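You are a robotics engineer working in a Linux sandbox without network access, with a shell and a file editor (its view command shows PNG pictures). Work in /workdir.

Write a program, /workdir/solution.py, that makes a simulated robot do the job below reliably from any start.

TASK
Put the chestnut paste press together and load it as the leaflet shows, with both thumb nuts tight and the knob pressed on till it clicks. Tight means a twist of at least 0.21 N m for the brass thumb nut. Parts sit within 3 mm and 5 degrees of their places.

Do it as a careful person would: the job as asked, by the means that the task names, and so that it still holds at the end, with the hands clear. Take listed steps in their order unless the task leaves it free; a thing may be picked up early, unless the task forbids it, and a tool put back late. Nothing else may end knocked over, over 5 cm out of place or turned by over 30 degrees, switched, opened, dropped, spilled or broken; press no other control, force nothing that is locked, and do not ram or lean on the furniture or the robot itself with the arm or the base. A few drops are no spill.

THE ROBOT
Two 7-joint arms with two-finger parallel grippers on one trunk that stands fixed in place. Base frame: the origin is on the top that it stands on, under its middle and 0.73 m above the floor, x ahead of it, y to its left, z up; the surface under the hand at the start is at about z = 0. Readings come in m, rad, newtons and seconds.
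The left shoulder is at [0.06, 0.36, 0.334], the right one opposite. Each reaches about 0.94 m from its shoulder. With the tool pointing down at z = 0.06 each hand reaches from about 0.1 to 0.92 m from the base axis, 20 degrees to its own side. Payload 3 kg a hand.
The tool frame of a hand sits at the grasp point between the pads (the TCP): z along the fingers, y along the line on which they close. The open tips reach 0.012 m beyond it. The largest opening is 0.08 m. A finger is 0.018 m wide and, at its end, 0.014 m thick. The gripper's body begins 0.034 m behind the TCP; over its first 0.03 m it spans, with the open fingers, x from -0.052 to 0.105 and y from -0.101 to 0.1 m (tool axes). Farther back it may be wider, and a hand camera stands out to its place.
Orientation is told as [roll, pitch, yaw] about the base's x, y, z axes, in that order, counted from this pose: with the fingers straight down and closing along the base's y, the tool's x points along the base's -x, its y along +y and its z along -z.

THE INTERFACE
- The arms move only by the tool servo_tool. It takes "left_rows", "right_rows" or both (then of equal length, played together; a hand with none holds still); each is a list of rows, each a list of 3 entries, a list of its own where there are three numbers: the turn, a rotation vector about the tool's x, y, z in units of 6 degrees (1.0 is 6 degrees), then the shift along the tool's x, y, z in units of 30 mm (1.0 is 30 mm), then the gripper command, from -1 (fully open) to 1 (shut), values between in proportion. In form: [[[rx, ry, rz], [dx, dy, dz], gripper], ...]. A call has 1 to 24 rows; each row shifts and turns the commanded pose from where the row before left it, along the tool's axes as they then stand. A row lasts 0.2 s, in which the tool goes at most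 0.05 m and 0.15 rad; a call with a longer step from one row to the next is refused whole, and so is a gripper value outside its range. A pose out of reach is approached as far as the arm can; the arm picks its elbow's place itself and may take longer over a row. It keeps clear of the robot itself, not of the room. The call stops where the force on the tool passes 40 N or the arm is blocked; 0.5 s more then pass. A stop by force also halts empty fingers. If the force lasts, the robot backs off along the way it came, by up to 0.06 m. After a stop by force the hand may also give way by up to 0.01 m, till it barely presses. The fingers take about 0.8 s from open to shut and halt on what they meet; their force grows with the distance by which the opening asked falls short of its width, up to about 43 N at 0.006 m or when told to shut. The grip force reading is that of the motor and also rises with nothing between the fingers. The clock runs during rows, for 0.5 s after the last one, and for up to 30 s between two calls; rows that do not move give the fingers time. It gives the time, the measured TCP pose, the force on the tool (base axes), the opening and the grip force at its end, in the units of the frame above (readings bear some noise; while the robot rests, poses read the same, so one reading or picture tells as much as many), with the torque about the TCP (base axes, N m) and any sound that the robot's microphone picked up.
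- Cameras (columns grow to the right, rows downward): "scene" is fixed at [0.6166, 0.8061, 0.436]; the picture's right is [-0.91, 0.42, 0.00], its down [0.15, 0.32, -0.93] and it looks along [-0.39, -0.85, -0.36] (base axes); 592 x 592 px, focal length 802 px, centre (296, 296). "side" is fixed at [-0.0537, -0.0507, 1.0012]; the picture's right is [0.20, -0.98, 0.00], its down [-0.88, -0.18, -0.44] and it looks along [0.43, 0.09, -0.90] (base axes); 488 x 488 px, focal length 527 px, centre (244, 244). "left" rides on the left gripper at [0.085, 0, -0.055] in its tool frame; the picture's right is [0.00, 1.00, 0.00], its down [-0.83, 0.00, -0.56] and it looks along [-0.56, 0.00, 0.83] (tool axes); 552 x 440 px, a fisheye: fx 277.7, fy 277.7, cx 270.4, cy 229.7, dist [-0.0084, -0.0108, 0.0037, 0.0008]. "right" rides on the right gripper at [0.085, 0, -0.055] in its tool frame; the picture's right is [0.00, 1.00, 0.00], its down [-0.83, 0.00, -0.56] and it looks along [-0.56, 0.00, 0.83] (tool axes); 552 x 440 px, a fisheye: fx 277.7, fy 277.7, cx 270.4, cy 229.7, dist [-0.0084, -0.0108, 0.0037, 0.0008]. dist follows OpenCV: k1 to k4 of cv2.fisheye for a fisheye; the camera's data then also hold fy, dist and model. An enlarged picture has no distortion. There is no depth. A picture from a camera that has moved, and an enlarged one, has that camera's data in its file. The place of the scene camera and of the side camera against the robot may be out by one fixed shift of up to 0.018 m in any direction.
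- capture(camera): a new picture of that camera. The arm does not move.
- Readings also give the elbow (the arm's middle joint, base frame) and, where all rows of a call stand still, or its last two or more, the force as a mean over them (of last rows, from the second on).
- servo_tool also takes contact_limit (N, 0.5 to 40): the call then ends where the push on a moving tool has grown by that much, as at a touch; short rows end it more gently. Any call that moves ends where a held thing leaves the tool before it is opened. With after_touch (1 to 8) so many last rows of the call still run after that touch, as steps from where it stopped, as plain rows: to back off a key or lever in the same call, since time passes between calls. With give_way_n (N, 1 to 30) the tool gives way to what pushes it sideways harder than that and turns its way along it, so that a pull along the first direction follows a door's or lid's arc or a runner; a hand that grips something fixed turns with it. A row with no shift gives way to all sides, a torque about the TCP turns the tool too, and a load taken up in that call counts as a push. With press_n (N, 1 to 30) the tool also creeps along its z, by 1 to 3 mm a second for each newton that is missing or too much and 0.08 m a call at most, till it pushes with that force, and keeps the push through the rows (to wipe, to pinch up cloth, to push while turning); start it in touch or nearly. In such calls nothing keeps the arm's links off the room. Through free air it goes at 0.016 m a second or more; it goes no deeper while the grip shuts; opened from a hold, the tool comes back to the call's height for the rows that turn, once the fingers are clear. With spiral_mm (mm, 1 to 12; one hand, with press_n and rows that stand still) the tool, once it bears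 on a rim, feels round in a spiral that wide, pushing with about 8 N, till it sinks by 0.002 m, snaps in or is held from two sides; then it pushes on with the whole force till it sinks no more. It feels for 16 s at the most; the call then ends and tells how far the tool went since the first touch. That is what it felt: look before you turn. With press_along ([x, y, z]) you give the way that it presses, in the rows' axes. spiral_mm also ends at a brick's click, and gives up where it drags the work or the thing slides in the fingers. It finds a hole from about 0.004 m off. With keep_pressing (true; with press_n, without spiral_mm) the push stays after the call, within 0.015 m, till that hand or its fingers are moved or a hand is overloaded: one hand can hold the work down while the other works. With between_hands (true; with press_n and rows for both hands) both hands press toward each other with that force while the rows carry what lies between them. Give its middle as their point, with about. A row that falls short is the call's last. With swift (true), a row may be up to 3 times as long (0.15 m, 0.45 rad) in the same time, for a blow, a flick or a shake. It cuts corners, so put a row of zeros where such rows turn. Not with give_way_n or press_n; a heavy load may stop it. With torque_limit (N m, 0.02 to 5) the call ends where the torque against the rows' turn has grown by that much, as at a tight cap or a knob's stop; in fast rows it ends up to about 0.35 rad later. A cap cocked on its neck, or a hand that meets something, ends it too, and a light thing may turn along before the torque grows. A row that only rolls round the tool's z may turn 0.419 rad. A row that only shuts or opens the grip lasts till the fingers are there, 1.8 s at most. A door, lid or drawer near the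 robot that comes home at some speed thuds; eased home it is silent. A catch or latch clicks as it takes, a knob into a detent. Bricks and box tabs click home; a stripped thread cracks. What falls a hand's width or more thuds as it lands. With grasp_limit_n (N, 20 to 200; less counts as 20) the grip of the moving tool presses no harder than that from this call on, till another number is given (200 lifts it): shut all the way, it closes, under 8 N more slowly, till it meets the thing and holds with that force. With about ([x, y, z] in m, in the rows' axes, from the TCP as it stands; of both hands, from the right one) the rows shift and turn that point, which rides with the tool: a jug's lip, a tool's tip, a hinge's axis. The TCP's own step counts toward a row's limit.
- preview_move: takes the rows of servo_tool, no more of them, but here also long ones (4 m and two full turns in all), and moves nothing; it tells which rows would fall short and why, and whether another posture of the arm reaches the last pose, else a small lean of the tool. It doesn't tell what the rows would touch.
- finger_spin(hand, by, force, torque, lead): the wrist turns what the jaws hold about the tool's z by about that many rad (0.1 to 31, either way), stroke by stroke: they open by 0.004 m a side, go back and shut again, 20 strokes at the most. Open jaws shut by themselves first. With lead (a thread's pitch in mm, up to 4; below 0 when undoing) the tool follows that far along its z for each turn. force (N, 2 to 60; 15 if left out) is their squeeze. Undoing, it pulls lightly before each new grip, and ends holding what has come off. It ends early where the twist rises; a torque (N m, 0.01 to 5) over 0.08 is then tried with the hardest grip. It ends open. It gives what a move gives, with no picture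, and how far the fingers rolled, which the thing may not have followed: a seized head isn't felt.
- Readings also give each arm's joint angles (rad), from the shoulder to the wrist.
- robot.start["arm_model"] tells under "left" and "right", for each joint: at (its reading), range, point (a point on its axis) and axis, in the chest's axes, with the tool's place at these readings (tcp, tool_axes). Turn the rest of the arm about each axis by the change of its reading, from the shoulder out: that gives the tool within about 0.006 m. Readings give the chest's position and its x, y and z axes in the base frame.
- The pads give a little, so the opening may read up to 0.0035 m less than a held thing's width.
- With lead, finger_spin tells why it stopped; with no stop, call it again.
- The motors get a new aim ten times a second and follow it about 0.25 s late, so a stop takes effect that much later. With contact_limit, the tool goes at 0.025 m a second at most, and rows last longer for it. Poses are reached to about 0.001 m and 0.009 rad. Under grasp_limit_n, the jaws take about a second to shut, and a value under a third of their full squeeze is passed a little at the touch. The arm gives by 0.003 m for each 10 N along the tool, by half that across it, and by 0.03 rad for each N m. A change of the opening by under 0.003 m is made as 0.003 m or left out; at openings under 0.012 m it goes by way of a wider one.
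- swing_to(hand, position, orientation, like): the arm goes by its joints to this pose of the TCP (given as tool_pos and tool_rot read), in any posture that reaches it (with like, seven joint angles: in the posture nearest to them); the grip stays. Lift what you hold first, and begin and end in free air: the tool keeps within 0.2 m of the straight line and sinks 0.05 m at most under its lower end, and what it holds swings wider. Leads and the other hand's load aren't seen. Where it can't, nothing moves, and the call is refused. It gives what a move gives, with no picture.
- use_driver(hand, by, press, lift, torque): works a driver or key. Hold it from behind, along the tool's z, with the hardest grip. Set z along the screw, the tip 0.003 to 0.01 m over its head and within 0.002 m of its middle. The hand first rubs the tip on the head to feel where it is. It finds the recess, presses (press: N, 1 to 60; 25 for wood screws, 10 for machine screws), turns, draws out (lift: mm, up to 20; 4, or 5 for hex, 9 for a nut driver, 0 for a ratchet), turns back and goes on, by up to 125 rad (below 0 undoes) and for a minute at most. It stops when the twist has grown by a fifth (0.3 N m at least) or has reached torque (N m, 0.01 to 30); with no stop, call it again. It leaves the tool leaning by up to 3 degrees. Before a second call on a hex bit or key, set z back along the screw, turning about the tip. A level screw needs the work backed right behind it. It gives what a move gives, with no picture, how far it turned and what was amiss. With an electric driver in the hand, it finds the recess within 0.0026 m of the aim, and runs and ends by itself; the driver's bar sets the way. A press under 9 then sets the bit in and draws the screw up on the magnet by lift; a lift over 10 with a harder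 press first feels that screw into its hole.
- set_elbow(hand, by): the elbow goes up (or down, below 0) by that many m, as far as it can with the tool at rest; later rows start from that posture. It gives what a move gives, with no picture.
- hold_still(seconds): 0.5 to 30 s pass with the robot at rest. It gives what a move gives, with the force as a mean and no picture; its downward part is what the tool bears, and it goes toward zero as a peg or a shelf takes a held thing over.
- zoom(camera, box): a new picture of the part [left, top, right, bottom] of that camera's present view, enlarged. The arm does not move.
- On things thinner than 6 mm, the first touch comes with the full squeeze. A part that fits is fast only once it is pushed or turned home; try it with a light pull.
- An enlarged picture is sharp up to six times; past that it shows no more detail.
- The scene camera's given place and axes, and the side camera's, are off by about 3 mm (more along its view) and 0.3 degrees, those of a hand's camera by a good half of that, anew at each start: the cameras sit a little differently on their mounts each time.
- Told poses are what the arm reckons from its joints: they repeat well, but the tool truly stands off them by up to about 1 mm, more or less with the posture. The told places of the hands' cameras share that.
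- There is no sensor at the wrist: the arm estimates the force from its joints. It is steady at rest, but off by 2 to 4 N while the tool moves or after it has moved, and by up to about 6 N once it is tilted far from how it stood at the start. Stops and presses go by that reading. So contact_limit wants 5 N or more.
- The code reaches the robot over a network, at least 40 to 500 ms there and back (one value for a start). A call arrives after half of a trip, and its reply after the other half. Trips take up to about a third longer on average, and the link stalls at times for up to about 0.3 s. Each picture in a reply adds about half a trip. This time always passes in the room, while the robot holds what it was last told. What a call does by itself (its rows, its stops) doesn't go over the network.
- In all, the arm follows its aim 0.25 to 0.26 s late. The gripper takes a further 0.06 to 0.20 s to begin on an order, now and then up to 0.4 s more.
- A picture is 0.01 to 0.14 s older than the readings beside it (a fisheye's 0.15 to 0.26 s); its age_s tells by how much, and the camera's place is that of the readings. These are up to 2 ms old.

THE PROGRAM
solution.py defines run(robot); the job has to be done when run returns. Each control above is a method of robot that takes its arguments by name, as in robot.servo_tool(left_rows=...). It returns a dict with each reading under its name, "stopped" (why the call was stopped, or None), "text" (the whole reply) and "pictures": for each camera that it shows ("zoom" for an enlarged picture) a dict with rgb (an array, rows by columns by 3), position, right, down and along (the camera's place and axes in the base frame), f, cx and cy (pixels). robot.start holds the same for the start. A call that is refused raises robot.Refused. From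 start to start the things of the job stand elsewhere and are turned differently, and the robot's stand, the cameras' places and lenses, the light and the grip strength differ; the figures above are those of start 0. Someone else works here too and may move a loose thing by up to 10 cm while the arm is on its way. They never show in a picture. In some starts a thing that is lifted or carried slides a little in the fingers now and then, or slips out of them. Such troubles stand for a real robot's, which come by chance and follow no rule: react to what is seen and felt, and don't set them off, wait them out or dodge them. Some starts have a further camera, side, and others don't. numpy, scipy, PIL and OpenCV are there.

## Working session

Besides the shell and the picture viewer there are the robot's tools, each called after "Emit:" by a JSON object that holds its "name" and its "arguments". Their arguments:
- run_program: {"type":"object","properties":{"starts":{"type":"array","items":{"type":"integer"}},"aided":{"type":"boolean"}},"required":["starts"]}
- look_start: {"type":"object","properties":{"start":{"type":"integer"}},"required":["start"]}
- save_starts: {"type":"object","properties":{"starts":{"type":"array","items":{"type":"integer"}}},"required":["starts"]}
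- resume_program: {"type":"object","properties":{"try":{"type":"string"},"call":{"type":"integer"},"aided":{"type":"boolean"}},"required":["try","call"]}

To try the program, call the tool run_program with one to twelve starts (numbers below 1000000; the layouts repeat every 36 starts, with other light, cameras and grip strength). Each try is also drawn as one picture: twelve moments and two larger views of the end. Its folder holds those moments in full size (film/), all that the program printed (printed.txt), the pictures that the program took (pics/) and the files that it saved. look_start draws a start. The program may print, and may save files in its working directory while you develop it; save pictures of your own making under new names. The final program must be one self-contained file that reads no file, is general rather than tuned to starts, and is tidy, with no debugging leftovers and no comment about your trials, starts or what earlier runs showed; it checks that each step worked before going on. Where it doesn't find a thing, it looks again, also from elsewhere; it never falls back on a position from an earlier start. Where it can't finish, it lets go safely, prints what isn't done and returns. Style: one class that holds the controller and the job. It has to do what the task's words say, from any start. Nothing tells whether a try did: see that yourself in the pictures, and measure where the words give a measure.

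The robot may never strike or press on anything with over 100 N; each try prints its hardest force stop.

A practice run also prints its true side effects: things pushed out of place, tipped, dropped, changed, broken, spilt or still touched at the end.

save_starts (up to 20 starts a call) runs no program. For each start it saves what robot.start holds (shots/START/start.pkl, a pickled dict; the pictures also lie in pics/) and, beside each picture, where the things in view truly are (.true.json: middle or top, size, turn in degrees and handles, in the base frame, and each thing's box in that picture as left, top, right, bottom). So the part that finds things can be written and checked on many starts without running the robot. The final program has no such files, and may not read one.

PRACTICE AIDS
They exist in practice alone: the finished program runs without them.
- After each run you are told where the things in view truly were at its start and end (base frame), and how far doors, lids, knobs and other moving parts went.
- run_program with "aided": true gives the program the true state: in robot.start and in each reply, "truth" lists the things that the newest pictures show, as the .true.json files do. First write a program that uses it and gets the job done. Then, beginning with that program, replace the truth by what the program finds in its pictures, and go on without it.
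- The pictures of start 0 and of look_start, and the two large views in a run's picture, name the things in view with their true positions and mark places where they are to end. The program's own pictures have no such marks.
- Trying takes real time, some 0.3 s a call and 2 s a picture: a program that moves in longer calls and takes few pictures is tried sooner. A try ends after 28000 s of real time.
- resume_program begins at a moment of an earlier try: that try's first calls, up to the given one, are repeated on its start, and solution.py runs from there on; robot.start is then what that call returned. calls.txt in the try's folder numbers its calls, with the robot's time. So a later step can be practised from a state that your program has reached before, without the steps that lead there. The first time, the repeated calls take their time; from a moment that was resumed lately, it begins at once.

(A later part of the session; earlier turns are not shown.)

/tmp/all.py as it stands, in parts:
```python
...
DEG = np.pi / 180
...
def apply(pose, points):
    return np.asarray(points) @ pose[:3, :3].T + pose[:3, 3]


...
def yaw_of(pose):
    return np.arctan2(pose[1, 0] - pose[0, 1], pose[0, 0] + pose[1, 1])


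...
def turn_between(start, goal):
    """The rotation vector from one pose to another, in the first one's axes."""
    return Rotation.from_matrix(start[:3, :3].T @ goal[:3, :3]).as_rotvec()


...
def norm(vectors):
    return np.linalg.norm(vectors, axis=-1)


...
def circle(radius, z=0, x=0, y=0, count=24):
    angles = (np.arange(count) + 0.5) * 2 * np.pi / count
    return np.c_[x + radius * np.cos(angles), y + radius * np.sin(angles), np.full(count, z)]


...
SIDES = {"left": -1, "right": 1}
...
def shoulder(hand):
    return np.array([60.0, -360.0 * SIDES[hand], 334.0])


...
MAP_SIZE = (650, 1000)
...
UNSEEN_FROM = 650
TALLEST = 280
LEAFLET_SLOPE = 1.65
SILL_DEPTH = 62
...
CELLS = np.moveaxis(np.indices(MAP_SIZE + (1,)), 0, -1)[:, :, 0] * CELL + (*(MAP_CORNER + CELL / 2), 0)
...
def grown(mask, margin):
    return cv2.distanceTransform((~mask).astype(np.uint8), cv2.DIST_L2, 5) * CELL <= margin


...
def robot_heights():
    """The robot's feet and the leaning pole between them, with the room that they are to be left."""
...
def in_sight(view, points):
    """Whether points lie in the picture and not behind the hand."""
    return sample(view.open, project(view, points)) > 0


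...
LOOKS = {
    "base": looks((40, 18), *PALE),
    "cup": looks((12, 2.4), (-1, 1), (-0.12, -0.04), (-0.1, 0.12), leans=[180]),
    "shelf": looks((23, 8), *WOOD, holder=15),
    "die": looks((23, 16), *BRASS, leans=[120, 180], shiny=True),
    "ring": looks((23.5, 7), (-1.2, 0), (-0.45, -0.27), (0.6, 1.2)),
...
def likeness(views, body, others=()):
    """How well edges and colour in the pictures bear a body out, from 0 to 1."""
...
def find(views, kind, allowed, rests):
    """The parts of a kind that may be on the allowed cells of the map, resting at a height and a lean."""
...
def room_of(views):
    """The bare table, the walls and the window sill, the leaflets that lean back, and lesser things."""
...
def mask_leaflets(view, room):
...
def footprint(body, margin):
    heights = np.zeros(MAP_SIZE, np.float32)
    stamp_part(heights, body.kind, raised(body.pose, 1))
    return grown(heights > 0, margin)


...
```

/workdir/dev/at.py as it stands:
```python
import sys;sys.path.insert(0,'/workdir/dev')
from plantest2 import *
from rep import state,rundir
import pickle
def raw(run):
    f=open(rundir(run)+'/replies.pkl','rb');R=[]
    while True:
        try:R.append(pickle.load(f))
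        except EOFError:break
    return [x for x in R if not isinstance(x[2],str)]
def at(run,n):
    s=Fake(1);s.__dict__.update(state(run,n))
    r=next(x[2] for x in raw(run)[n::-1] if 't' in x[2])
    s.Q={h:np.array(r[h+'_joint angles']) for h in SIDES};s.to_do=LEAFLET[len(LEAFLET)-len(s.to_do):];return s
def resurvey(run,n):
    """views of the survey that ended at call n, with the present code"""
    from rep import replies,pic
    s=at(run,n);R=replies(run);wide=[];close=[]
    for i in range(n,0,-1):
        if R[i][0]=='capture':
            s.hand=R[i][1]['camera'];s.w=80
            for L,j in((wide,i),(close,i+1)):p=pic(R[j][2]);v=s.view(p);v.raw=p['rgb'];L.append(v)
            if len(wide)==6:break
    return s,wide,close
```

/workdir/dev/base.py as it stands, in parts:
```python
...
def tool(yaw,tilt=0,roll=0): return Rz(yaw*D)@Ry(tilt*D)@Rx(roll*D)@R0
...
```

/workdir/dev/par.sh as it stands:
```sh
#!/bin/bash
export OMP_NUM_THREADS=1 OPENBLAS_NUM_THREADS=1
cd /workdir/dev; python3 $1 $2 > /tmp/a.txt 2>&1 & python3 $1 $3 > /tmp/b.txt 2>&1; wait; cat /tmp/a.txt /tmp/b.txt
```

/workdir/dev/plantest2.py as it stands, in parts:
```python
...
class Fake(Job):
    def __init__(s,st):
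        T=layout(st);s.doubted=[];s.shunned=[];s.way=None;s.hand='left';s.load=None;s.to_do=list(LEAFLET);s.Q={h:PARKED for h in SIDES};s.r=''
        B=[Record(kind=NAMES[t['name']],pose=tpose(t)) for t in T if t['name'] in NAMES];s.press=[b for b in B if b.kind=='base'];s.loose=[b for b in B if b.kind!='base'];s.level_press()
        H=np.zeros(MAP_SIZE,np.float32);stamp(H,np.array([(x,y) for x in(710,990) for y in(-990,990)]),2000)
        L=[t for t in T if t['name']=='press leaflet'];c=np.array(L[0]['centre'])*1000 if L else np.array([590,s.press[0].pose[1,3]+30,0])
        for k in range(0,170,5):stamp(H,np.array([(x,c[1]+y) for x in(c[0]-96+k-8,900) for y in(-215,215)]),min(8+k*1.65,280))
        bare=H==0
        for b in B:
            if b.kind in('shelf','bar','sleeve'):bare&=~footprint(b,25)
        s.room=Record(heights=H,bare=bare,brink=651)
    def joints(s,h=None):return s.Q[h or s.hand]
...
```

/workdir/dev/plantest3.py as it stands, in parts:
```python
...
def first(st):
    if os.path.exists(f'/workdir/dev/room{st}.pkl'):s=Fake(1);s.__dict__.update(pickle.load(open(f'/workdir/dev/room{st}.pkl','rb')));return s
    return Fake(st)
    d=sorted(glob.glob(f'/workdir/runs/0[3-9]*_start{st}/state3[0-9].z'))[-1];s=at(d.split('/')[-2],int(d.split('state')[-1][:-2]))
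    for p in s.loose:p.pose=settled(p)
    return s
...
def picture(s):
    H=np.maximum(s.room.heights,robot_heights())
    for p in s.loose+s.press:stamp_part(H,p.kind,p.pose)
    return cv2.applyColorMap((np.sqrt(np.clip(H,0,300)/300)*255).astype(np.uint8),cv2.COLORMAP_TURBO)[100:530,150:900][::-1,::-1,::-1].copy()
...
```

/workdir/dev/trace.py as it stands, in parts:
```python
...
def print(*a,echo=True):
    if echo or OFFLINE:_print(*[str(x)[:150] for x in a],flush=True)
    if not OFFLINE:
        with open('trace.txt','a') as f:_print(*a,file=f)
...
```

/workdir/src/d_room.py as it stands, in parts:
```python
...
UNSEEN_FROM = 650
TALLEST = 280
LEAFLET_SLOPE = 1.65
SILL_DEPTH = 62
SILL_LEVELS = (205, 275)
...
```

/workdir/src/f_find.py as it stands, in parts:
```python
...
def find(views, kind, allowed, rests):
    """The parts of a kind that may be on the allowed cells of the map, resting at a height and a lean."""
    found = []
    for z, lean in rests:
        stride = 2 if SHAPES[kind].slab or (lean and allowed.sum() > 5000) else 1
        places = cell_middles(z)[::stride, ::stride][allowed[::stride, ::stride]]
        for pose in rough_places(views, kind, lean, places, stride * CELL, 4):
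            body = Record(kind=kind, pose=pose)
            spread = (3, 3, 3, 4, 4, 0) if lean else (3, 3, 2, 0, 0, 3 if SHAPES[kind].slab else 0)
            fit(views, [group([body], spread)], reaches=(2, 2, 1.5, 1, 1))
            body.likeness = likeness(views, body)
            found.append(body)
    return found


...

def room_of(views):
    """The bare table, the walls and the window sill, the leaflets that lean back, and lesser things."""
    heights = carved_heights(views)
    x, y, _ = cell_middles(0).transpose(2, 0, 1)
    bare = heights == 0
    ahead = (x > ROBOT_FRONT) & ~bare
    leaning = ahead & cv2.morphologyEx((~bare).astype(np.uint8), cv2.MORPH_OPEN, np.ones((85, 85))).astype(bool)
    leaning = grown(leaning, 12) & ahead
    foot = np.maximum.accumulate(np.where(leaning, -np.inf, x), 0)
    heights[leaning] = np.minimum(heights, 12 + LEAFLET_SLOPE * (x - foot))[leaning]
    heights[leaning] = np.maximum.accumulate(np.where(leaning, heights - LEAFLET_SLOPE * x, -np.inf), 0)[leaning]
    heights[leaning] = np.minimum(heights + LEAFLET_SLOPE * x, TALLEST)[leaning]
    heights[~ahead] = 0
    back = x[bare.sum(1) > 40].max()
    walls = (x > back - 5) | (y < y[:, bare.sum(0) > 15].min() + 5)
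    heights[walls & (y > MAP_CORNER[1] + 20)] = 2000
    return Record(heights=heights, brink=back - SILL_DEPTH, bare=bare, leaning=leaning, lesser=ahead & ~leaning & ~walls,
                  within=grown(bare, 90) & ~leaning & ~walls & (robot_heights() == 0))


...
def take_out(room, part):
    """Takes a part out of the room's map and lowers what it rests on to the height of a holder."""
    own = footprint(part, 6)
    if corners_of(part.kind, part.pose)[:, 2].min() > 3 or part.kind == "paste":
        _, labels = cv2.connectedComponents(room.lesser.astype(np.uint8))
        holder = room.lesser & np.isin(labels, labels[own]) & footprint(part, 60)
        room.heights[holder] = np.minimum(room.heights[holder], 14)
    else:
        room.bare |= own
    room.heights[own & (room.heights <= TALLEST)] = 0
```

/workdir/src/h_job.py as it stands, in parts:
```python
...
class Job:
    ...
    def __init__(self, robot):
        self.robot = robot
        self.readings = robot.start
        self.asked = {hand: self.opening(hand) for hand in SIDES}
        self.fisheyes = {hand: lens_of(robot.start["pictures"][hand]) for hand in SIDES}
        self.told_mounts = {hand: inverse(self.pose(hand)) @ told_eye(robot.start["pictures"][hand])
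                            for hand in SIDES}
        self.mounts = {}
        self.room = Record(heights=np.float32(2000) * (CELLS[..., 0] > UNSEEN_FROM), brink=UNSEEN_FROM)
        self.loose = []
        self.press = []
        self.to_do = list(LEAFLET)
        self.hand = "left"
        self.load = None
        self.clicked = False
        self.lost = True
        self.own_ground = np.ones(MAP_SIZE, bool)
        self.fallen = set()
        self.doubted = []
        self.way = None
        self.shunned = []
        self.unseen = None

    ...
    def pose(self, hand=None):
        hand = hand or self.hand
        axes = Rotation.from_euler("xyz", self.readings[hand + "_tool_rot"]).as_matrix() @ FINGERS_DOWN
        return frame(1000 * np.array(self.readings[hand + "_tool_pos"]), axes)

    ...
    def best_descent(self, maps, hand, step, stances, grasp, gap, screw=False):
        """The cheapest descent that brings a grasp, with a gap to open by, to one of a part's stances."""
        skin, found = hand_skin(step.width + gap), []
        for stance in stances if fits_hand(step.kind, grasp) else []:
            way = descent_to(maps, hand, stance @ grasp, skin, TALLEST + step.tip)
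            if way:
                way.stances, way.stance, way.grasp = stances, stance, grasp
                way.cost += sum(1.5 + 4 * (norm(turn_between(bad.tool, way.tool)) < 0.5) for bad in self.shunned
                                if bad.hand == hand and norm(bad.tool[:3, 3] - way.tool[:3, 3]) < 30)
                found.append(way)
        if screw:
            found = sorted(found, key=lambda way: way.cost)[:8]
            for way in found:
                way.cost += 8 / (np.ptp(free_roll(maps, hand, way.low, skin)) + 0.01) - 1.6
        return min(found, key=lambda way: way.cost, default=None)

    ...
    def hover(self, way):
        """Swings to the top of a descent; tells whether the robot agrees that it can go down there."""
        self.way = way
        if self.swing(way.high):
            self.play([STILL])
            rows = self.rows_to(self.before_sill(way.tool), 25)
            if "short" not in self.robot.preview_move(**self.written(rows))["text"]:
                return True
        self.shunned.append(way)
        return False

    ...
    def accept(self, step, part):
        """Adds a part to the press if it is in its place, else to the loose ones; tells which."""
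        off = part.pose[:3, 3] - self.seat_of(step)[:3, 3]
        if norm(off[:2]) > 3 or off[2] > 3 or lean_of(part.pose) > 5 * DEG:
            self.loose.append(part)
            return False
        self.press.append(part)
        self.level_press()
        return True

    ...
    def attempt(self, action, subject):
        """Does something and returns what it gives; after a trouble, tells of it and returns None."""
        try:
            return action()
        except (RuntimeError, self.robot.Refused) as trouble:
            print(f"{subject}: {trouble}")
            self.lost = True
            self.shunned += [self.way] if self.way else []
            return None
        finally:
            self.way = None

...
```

View /workdir/pics/a.png

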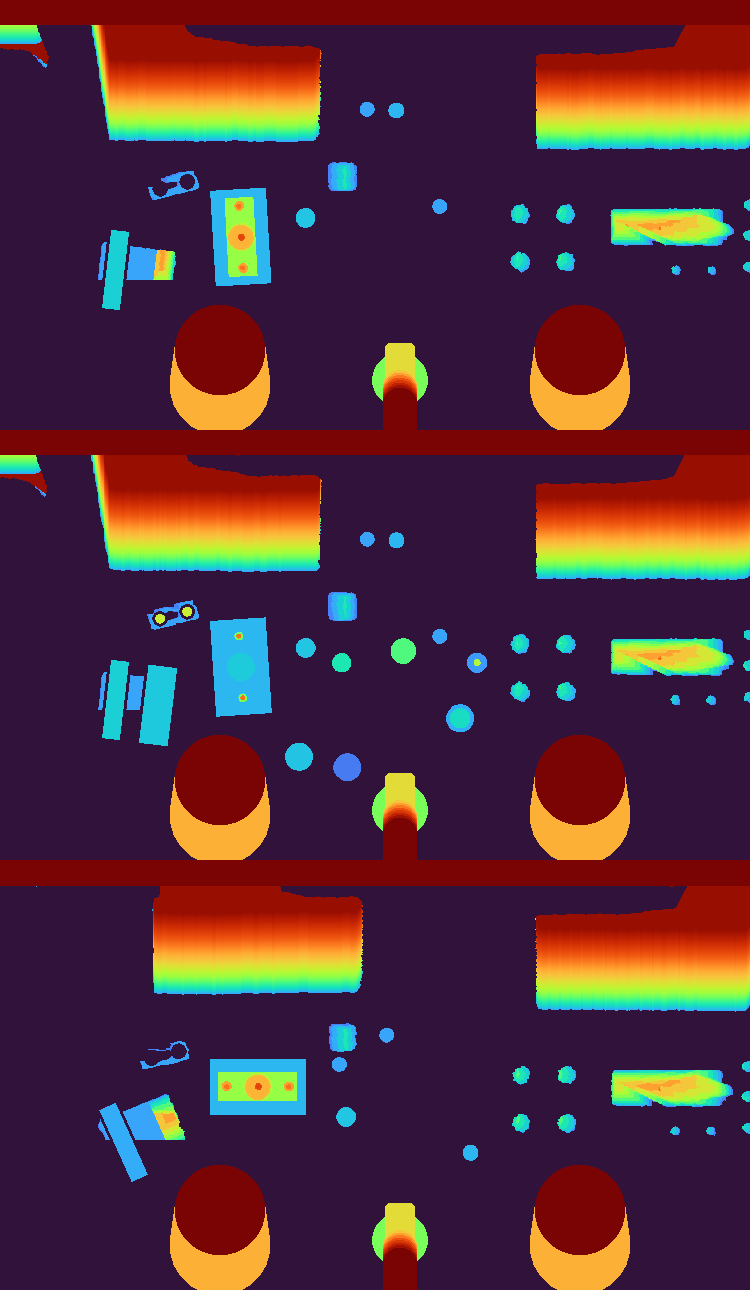

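```bash
cd /workdir && ls runs/034_start3 | head -40; awk '/^#2[0-9][0-9] /' runs/034_start3/trace.txt | sed -E 's/ +/ /g; s/\[ /[/g' | cut -c1-190 | sed -n 38,125p
```

```text
calls.txt
film
film.png
pics
printed.txt
replies.pkl
solution.py
state134.z
state166.z
state200.z
state232.z
state237.z
state241.z
state245.z
state292.z
state297.z
state334.z
state37.z
state370.z
state406.z
state439.z
state469.z
state508.z
state546.z
state642.z
state69.z
state735.z
state96.z
trace.txt
#233 391s . l swing_straight<swing [-271.2 664.7 746.5] w=19.8 F [0. -1. -0.2] 
#234 392s . r grip [306.9 285.5 276.6] w=48.4 F [-0.2 -1.7 -0.5] 
#235 394s . r swing_straight<swing [172.5 257.9 305.6] w=48.4 F [-1.6 0.5 -1.8] 
#236 394s . r hover [173. 258.1 305.4] w=48.4 F [-0.9 -0.7 -1.3] 
#237 394s HOVER refused [1.4 0.3 0. 1.8 -0. 1.1 -0.9] [1.4 0.3 -0. 1.8 0. 1.1 -0.9] [1.4 0.7 0. 1.9 -0. 0.6 -0.9]
#237 394s ===== paste
#237 394s PLAN paste cost 9.5 right tilt 0 pick 8.8 put 0.7 cpu 1
#238 396s . r grip [173. 258.1 305.4] w=48.4 F [-1. -0.7 -1.3] 
#239 397s . r swing_straight<swing [173. 258.1 305.4] w=48.4 F [-1. -0.8 -1.3] 
#240 398s . r hover [173. 258.1 305.4] w=48.4 F [-0.9 -0.7 -1.3] 
#241 398s HOVER refused [1.4 0.3 0. 1.8 -0. 1.1 -0.9] [1.4 0.3 -0. 1.8 0. 1.1 -0.9] [1.4 0.7 0. 1.9 -0. 0.6 -0.9]
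#241 398s ===== paste
#241 398s PLAN paste cost 15.0 right tilt 0 pick 14.3 put 0.7 cpu 3
#242 402s . r grip [173. 258.1 305.4] w=48.4 F [-1. -0.7 -1.3] 
#243 403s . r swing_straight<swing [173. 258.1 305.4] w=48.4 F [-1. -0.6 -1.2] 
#244 404s . r hover [173. 258.1 305.4] w=48.4 F [-1. -0.7 -1.3] 
#245 404s HOVER refused [1.4 0.3 0. 1.8 -0. 1.1 -0.9] [1.4 0.3 -0. 1.8 0. 1.1 -0.9] [1.4 0.7 0. 1.9 -0. 0.6 -0.9]
#245 404s ===== paste
#245 404s PLAN paste cost 20.1 left tilt 60 pick 3.5 put 3.4 cpu 9
#246 416s . r swing_straight<swing [434.8 27. 362. ] w=48.4 F [-0.1 -0.2 -0.7] 
#247 420s . r swing_straight<swing [586.3 -548.6 583.2] w=48.4 F [1.4 -0.2 -0.2] 
#248 423s . r swing_straight<swing [92.3 -808.6 746.8] w=48.4 F [-0.3 -0.8 -0.6] 
#249 424s . l grip [-271.7 663.7 747.4] w=49.0 F [0.3 -0.4 0.8] 
#250 427s . l swing_straight<swing [84. 794.4 662.8] w=49.0 F [0.9 -1. 0.5] 
#251 430s . l swing_straight<swing [360.4 587.7 551.7] w=49.0 F [2.3 -1.9 0.2] 
#252 434s . l swing_straight<swing [171.9 252.4 304.3] w=49.0 F [-1.8 -0.4 0.9] 
#253 435s . l hover [172. 252.2 304.4] w=49.0 F [-1.7 -0.3 0.8] 
#255 435s PART paste moved [-0.9 0.8 0. ] like 0.78 ERR paste [-0.2 -1.1 -0.7] lean 0.3/0
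#256 438s . l go_down<take [170.6 254.2 96.6] w=49.0 F [-2. -0.9 0.8] 
#257 440s . l go_down<take [170.7 253.8 71.7] w=49.0 F [-2. 0.1 -1. ] 
#258 440s PART paste moved [0.8 -0.4 0. ] like 0.55 ERR paste [-0.3 -0.2 -0.5] lean 0.6/0
#259 441s . l take [171.7 253.6 52.7] w=49.0 F [-2.6 -0.3 -0.4] 
#260 443s . l take [172.8 253.1 38.7] w=49.0 F [-1.9 -0.2 0.2] 
#261 444s . l grip<take [172.8 253. 38.7] w=32.9 F [-2. -0.2 0.1] 
#262 445s . l rise<fit_in [172.6 252.8 40.6] w=32.5 F [-2.3 0.1 -0.1] STOP the held thing left the tool; the commanded pose is now the 
#263 446s . l grip<free_hand [172.6 253.1 40.4] w=40.6 F [-2.2 0.1 0.3] 
#264 449s . l rise<free_hand [172.8 253.5 292.2] w=40.6 F [-1.4 -0.7 -0.4] 
#265 451s . l grip<survey [172.9 253.4 292.1] w=79.7 F [-1.6 -0.8 -0.1] 
#266 454s . l swing_straight<swing [418.9 520.8 366.9] w=79.7 F [1.5 -1.6 -0.4] 
#267 455s . l survey<advance [418.8 520.7 366.8] w=79.7 F [1.5 -1.5 -0.4] 
#270 458s . l swing_straight<swing [508.3 179.5 366.9] w=79.7 F [1.7 -1.3 0.4] 
#271 459s . l survey<advance [508.8 180.7 366.6] w=79.7 F [1.2 -1.5 0.8] 
#274 462s . l swing_straight<swing [278.8 141. 366.8] w=79.7 F [1.9 -1.9 -0.2] 
#275 463s . l survey<advance [278.8 140.9 366.8] w=79.7 F [1.8 -2.1 -0.2] 
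#278 466s . l swing_straight<swing [465.8 519.8 602.5] w=79.7 F [0.4 -1.3 0.1] 
#279 469s . l swing_straight<swing [90.5 808.5 747. ] w=79.7 F [1.1 -2.3 0.9] 
#280 470s . r grip<survey [92. -808.5 747.1] w=80.0 F [-2.5 -1.7 -0.2] 
#281 474s . r swing_straight<swing [418.3 -478.3 367.1] w=80.0 F [-1.9 -0.9 -1.9] 
#282 475s . r survey<advance [418.2 -478.2 366.8] w=80.0 F [-0.8 -0.5 -0.4] 
#285 477s . r swing_straight<swing [508.2 -178.2 366.2] w=80.0 F [-0.6 0. -2.8] 
#286 478s . r survey<advance [508.6 -178.8 366.9] w=80.0 F [-1.2 -1.1 -2.6] 
#289 481s . r swing_straight<swing [277.8 -139.1 366.7] w=80.0 F [0.8 -2.6 -1.5] 
#290 482s . r survey<advance [278.3 -139. 366.8] w=80.0 F [0.7 -2.5 -1.5] 
#292 482s SURVEY cpu 16 base [306.8 284.3] 90 bar(195,553):0.81 paste(174,258):0.85 bush(174,-141):0.93 nut(351,121):0.84 nut(410,27):0.83 knob(246,108):0.71 piston(511,-82):0.69 sleeve(364,
#292 482s ===== paste
#292 482s PLAN paste cost 20.5 right tilt 0 pick 19.8 put 0.7 cpu 4
#293 504s . l swing_straight<swing [-272.4 663.8 747.4] w=79.7 F [1.1 -1.1 1.5] 
#294 506s . r grip [278.3 -139. 366.7] w=49.0 F [0.5 -2.2 -0.4] 
#295 509s . r swing_straight<swing [173.8 258.2 305. ] w=49.0 F [-1.5 -1.3 0.7] 
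#296 510s . r hover [173.9 258.3 304.9] w=49.0 F [-1.5 -1.3 0.8] 
#297 510s HOVER refused [1.3 0.3 0.1 1.8 -0. 1.1 -0.9] [1.4 0.3 -0. 1.8 0. 1.1 -0.9] [1.4 0.7 0. 1.9 -0. 0.6 -0.9]
#297 510s ===== paste
#297 510s PLAN paste cost 21.4 left tilt 60 pick 4.8 put 3.4 cpu 9
#298 522s . r swing_straight<swing [434.2 27.1 361.5] w=49.0 F [-0.1 -0.4 -0.6] 
#299 525s . r swing_straight<swing [585.3 -548.7 582.5] w=49.0 F [-0.5 -2.5 0.7] 
```

```bash
cd /workdir && dev/py <<'EOF'
from plantest3 import *
s,wide,close=resurvey('034_start3',292)
s.room=room_of(wide)
for v in close:mask_leaflets(v,s.room)
for kind in ('bar','sleeve','paste'):
  for z in LOOKS[kind].rests:
    for p in find(close,kind,s.room.within&s.own_ground,[(z,0)]):
        if p.likeness>.3:print(kind,z,p.pose[:3,3],round(p.likeness,2),[int(in_sight(v,p.pose[None,:3,3])[0]) for v in close])
EOF
```

```text
bar 0 [195.26 552.69   5.65] 0.81 [0, 0, 0, 0, 0, 1]
bar 0 [202.81 552.81  -0.1 ] 0.4 [0, 0, 0, 0, 0, 1]
bar 0 [170.   542.76   0.28] 0.45 [0, 0, 0, 0, 0, 1]
bar 0 [221.13 565.86  -0.01] 0.4 [0, 0, 0, 0, 0, 1]
bar 15 [198.28 551.91  13.29] 0.8 [0, 0, 0, 0, 0, 1]
bar 15 [177.8  542.78  13.45] 0.44 [0, 0, 0, 0, 0, 1]
bar 15 [218.68 560.65  14.93] 0.39 [0, 0, 0, 0, 0, 1]
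bar 15 [164.8  537.09  13.03] 0.39 [0, 0, 0, 0, 0, 1]
sleeve 0 [363.83 496.3   -3.13] 0.69 [0, 0, 0, 1, 1, 1]
sleeve 0 [377.08 441.28   1.25] 0.39 [0, 0, 0, 1, 1, 1]
sleeve 0 [ 100.   -447.65    1.05] 0.34 [1, 0, 1, 0, 0, 0]
sleeve 12 [363.64 497.04  11.8 ] 0.77 [0, 0, 0, 1, 1, 1]
sleeve 12 [377.14 442.62  11.4 ] 0.75 [0, 0, 0, 1, 1, 1]
paste 0 [173.61 257.57  -0.59] 0.85 [0, 0, 0, 1, 1, 1]
paste 4 [173.65 257.62  -0.37] 0.85 [0, 0, 0, 1, 1, 1]
```

```bash
cd /workdir; for r in 031_start1 034_start3 034_start6 030_start2; do echo $r; grep -E "LOAD paste" runs/$r/trace.txt | sed -E 's/ +/ /g; s/\[ /[/g' | cut -c1-170; done; dev/py <<'EOF'
from plantest3 import *
for run in ('031_start1','034_start3','034_start6','030_start2'):
    R=raw(run)
    for i,(n,k,r) in enumerate(R):
        for h in SIDES:
            if h+'_rows' in k and n=='servo_tool' and abs(k[h+'_rows'][0][2]-(1-33/40))<1e-6:print(i,round(r[h+'_opening']*1000,1),r[h+'_gripper_force'],end=' | ')
    print()
EOF
```

```text
031_start1
#373 722s LOAD paste change [-0.7 -0.1 0.8] [0.1 0.4 -0. ] sup 0.55 ERR paste [0.3 -0.1 -0.4] lean 0.4/0 | prior paste [0.9 0. 0.3] lean 0.4/0
#376 726s LOAD paste change [0.3 -0.1 -0.1] [0. -0.1 0. ] sup 0.40 ERR paste [-0.4 -0.1 -0.6] lean 0.4/1 | prior paste [-0.6 0. -0.7] lean 0.3/1
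034_start3
#318 556s LOAD paste change [-0.1 -0. -0.1] [0. -0.1 0. ] sup 0.64 ERR paste [-0.2 -0.5 0.3] lean 0.7/0 | prior paste [-0.1 -0.4 0.2] lean 0.8/0
#321 560s LOAD paste change [-0. -0. 0.] [-0. 0. -0.] sup 0.47 ERR paste [-0.6 0.1 -0.2] lean 0.1/0 | prior paste [-0.5 0.1 -0.2] lean 0.1/0
034_start6
#293 482s LOAD paste change [0.4 -0. -0.1] [-0.1 0.3 -0. ] sup 0.59 ERR paste [1.3 -0.3 -0.6] lean 0.2/0 | prior paste [0.9 -0.3 -0.7] lean 0.4/0
#296 486s LOAD paste change [0.4 -0.1 -0.1] [-0.1 0.1 -0. ] sup 0.52 ERR paste [1.2 -0.1 -0.4] lean 0.2/0 | prior paste [0.8 -0.1 -0.6] lean 0.2/0
030_start2
368 33.6 1.4 | 369 33.6 1.8 | 371 33.6 2.1 | 374 33.6 1.8 | 375 33.6 1.6 | 377 33.6 2.3 | 378 33.6 2.2 | 379 33.6 1.9 | 380 33.6 1.9 | 381 33.6 1.9 | 382 33.6 2.2 | 383 33.6 1.7 | 384 33.6 1.8 | 
261 32.9 3.5 | 262 32.5 3.4 | 313 33.5 2.6 | 314 33.5 2.8 | 316 33.2 2.1 | 319 33.5 2.2 | 320 33.5 2.3 | 322 33.2 2.2 | 323 33.5 2.0 | 324 33.5 2.4 | 325 33.2 2.4 | 326 33.2 2.5 | 327 33.5 2.1 | 328 33.5 2.4 | 329 33.5 2.0 | 
288 32.4 3.1 | 289 32.4 3.7 | 291 32.4 3.5 | 294 32.4 3.5 | 295 32.4 3.0 | 297 32.4 3.2 | 298 32.4 3.4 | 299 32.4 3.9 | 300 32.4 2.5 | 301 32.4 3.2 | 302 32.4 3.4 | 303 32.4 3.5 | 304 32.4 3.4 | 
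375 32.6 0.1 | 376 33.2 0.9 | 378 33.2 1.7 | 381 33.2 1.2 | 382 33.2 1.6 | 384 33.2 1.1 | 385 33.2 1.4 | 386 33.2 1.2 | 387 33.2 0.5 | 388 33.2 1.2 | 389 33.2 1.4 | 390 33.2 1.3 | 391 33.2 1.9 | 392 33.2 1.5 | 393 33.2 1.4 | 394 33.2 0.7 | 396 33.2 0.9 | 397 33.2 1.1 | 398 33.2 0.9 | 399 33.2 1.1 | 400 33.2 0.9 | 401 33.2 0.8 | 402 33.2 1.1 | 403 33.2 1.1 | grep: runs/030_start2/trace.txt: No such file or directory
```

```bash
cd /workdir && dev/e <<'EOF'
sub('F','''            body.likeness = likeness(views, body)
            found.append(body)''','''            body.likeness = likeness(views, body) / (1 + ((body.pose[2, 3] + 1 - pose[2, 3]) / 18) ** 2)
            found.append(body)''')
sub('F','''def room_of(views):
    """The bare table, the walls and the window sill, the leaflets that lean back, and lesser things."""''','''def room_of(views, holders):
    """The bare table, the walls and the window sill, the leaflets that lean back, and lesser things,
    among them the holders that are known already."""''')
sub('F','''    foot = np.maximum.accumulate(np.where(leaning, -np.inf, x), 0)
    heights[leaning] = np.minimum(heights, 12 + LEAFLET_SLOPE * (x - foot))[leaning]
    heights[leaning] = np.maximum.accumulate(np.where(leaning, heights - LEAFLET_SLOPE * x, -np.inf), 0)[leaning]
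    heights[leaning] = np.minimum(heights + LEAFLET_SLOPE * x, TALLEST)[leaning]
''','''    foot = np.maximum.accumulate(np.where(leaning, -np.inf, x), 0)
    ramps = np.where(leaning, np.minimum(heights - LEAFLET_SLOPE * x, 12 - LEAFLET_SLOPE * foot), -np.inf)
    heights[leaning] = np.minimum(np.maximum.accumulate(ramps, 0) + LEAFLET_SLOPE * x, TALLEST)[leaning]
''')
sub('F','''    return Record(heights=heights, brink=back - SILL_DEPTH, bare=bare, leaning=leaning, lesser=ahead & ~leaning & ~walls,
                  within=grown(bare, 90) & ~leaning & ~walls & (robot_heights() == 0))''','''    ground = ~leaning & ~walls
    return Record(heights=heights, brink=back - SILL_DEPTH, bare=bare, leaning=leaning, lesser=ahead & ground,
                  holders=holders, within=grown(bare, 90) & ground & (robot_heights() == 0))''')
sub('F','''        holder = room.lesser & np.isin(labels, labels[own]) & footprint(part, 60)
        room.heights[holder] = np.minimum(room.heights[holder], 14)
    else:
        room.bare |= own
''','''        room.holders |= room.lesser & np.isin(labels, labels[own]) & footprint(part, 60)
    else:
        room.bare |= own
    np.minimum(room.heights, HOLDER_TOP, out=room.heights, where=room.lesser & grown(room.holders, 10))
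''')
sub('D','''TALLEST = 280
''','''TALLEST = 280
HOLDER_TOP = 14
''')
sub('H','''        self.room = Record(heights=np.float32(2000) * (CELLS[..., 0] > UNSEEN_FROM), brink=UNSEEN_FROM)''','''        self.room = Record(heights=np.float32(2000) * (CELLS[..., 0] > UNSEEN_FROM), brink=UNSEEN_FROM,
                           holders=np.zeros(MAP_SIZE, bool))''')
sub('H','room_of(wide)','room_of(wide, self.room.holders)')
sub('H','''                way.cost += sum(1.5 + 4 * (norm(turn_between(bad.tool, way.tool)) < 0.5) for bad in self.shunned
                                if bad.hand == hand and norm(bad.tool[:3, 3] - way.tool[:3, 3]) < 30)''','''                way.cost += sum(blame * (1 if norm(turn_between(bad.tool, way.tool)) < 0.5 else 0.2)
                                for bad, blame in self.shunned
                                if bad.hand == hand and norm(bad.tool[:3, 3] - way.tool[:3, 3]) < 30)''')
sub('H','''        self.shunned.append(way)
''','''        self.shunned.append((way, 25))
''')
sub('H','''[self.way] if self.way else []''','''[(self.way, 6)] if self.way else []''')
sub('H','''off[2] > 3 or''','''off[2] > (3 if step.short else 4.5) or''')
EOF
cat > dev/lay.py <<'EOF'
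from plantest2 import *
for st in range(20):
    s=Fake(st);b=s.press[0].pose
    print(st,b[:2,3].round(),round(yaw_of(b)/DEG),'L',[int(norm(apply(b,(x,0,0))[:2]-shoulder('left')[:2])) for x in(-62,0,62)],'R',[int(norm(apply(b,(x,0,0))[:2]-shoulder('right')[:2])) for x in(-62,0,62)])
EOF
cd dev; python3 lay.py; ./par.sh plantest2.py "0 1 2 3 4 5 6 7 8 9" "10 11 12 13 14 15 16 17 18 19"
```

```text
0 [181.   6.] 140 L [428, 374, 322] R [367, 385, 412]
1 [165.  45.] 1 L [318, 332, 355] R [406, 418, 439]
2 [334. 104.] 24 L [355, 374, 403] R [489, 538, 590]
3 [307. 286.] -90 L [247, 257, 281] R [749, 691, 634]
4 [350.  -2.] 124 L [525, 463, 402] R [446, 460, 482]
5 [ 309. -114.] -88 L [480, 535, 591] R [394, 350, 311]
6 [285. 318.] 3 L [169, 228, 289] R [694, 714, 739]
7 [294.  70.] 107 L [430, 372, 315] R [448, 489, 534]
8 [281. 182.] 15 L [252, 283, 324] R [550, 585, 624]
9 [314. 192.] 51 L [304, 304, 316] R [547, 607, 667]
10 [298. 200.] -81 L [248, 286, 332] R [661, 608, 556]
11 [270. 413.] 168 L [273, 216, 163] R [806, 801, 799]
12 [319. 141.] 4 L [297, 339, 386] R [534, 563, 598]
13 [306. 280.] -90 L [246, 258, 284] R [743, 685, 628]
14 [242. -90.] -87 L [427, 485, 544] R [376, 325, 278]
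15 [396. -47.] -92 L [483, 527, 575] R [504, 459, 417]
16 [293. 149.] -92 L [278, 314, 357] R [617, 559, 503]
17 [306. -20.] -90 L [402, 452, 505] R [471, 419, 371]
18 [342. 324.] 1 L [223, 284, 345] R [717, 739, 766]
19 [277.  14.] -91 L [358, 408, 461] R [487, 432, 379]
0: 28s
1: 29s
2: cup r12 1+2R [121], 32s
3: shelf l36 2+1R [211], 27s
4: die r48 1+3 [111], nut l24 8+1R [222], 31s
5: cup l12 2+1R [121], 31s
6: shelf l36 3+1R [211], sleeve l0 2+1R [211], 46s
7: 21s
8: nut l36 3+1R [221], 37s
9: die l48 1+3 [221], 27s
10: bush l36 4+2 [11], 43s
11: cup NONE, shelf l24 3+1R [11], die l60 2+3 [211], barrel r0 5+1R [122], sleeve l48 1+6 [11], bush r36 4+3 [122], nut NONE, 60s
12: 23s
13: shelf l36 4+1R [211], ring NONE, 26s
14: nut r48 4+2R [11], 29s
15: 19s
16: cup r24 5+1R [22], shelf r0 10+10 [111], 31s
17: die r48 3+2 [111], paste l36 4+3 [211], piston r48 3+1 [211], 25s
18: shelf l12 4+1R [212], sleeve l0 1+1R [211], 46s
19: cup r24 4+1R [121], nut l12 1+1R [11], 40s
```

```bash
cd /workdir && sed -i 's/s.room=Record(heights=H,bare=bare,brink=651)/s.room=Record(heights=H,bare=bare,brink=651,holders=np.zeros(MAP_SIZE,bool))/' dev/plantest2.py && dev/py <<'EOF'
from plantest3 import *
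for run,n in(('034_start6',36),('034_start6',241),('034_start6',467),('034_start3',292),('034_start3',469)):
  s,wide,close=resurvey(run,n)
  s.room=room_of(wide,np.zeros(MAP_SIZE,bool))
  for v in close:mask_leaflets(v,s.room)
  covered = cv2.blur(s.room.bare.astype(np.float32), (41, 41)) < 0.8
  print(run,n,s.press[0].pose[:3,3],round(yaw_of(s.press[0].pose)/DEG,1),len(s.press))
  for probe in (circle(40,18,count=9),np.array([(x,y,18.) for x in(-75,-25,25,75) for y in(-44,44)])):
    LOOKS['base'].probe=probe
    print('   ',[(*p.pose[:3,3].round(1).tolist(),round(yaw_of(p.pose)/DEG,1).item(),round(p.likeness,2).item()) for p in sorted(find(close,'base',s.room.within&covered,[(0,0)]),key=lambda p:-p.likeness)[:3]])
from PIL import Image
Image.fromarray(np.vstack([picture(first(11)),picture(first(13))])).save('/workdir/pics/a.png')
EOF
```

```text
034_start6 36 [285.96 318.26   0.  ] 3.9 1
    [(286.0, 318.3, -0.5, 3.9, 0.76), (285.8, 328.0, -0.2, 174.9, 0.42), (274.0, 317.7, -1.2, 4.3, 0.34)]
    [(286.0, 318.3, -0.5, 3.9, 0.76), (285.8, 328.0, -0.2, 174.9, 0.39), (274.0, 317.7, -1.2, 4.3, 0.34)]
034_start6 241 [284.77 318.49   0.  ] 3.3 5
    [(285.7, 317.4, -0.4, 4.6, 0.29), (285.6, 328.2, -0.1, 174.8, 0.19), (328.8, 320.9, -0.0, 4.6, 0.14)]
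    [(285.7, 317.4, -0.4, 4.6, 0.33), (285.6, 328.2, -0.1, 174.8, 0.26), (297.1, 317.2, -0.3, 0.5, 0.19)]
034_start6 467 [285.91 318.45   0.  ] 3.4 10
    [(285.7, 317.2, -0.3, 4.5, 0.27), (284.6, 328.8, -0.1, 174.7, 0.22), (273.3, 317.0, -0.0, 4.4, 0.18)]
    [(285.7, 317.2, -0.3, 4.5, 0.32), (284.6, 328.8, -0.1, 174.7, 0.24), (297.5, 317.0, 0.5, 0.4, 0.2)]
034_start3 292 [306.82 284.32   0.  ] 90.1 6
    [(306.5, 285.0, -0.5, 89.9, 0.41), (309.5, 296.6, 0.9, 90.3, 0.21), (309.3, 272.8, 1.0, 90.2, 0.19)]
    [(308.4, 284.7, -1.2, 91.0, 0.45), (306.4, 273.5, 0.4, 89.8, 0.31), (309.5, 296.6, 0.9, 90.3, 0.27)]
034_start3 469 [306.51 284.33   0.  ] 90.0 10
    [(309.2, 284.9, -1.4, 90.2, 0.3), (309.5, 297.4, -0.5, 90.2, 0.22), (309.4, 273.5, -1.5, 89.9, 0.21)]
    [(309.2, 284.9, -1.4, 90.2, 0.36), (306.2, 273.2, 0.1, 90.0, 0.28), (309.5, 297.4, -0.5, 90.2, 0.26)]
```

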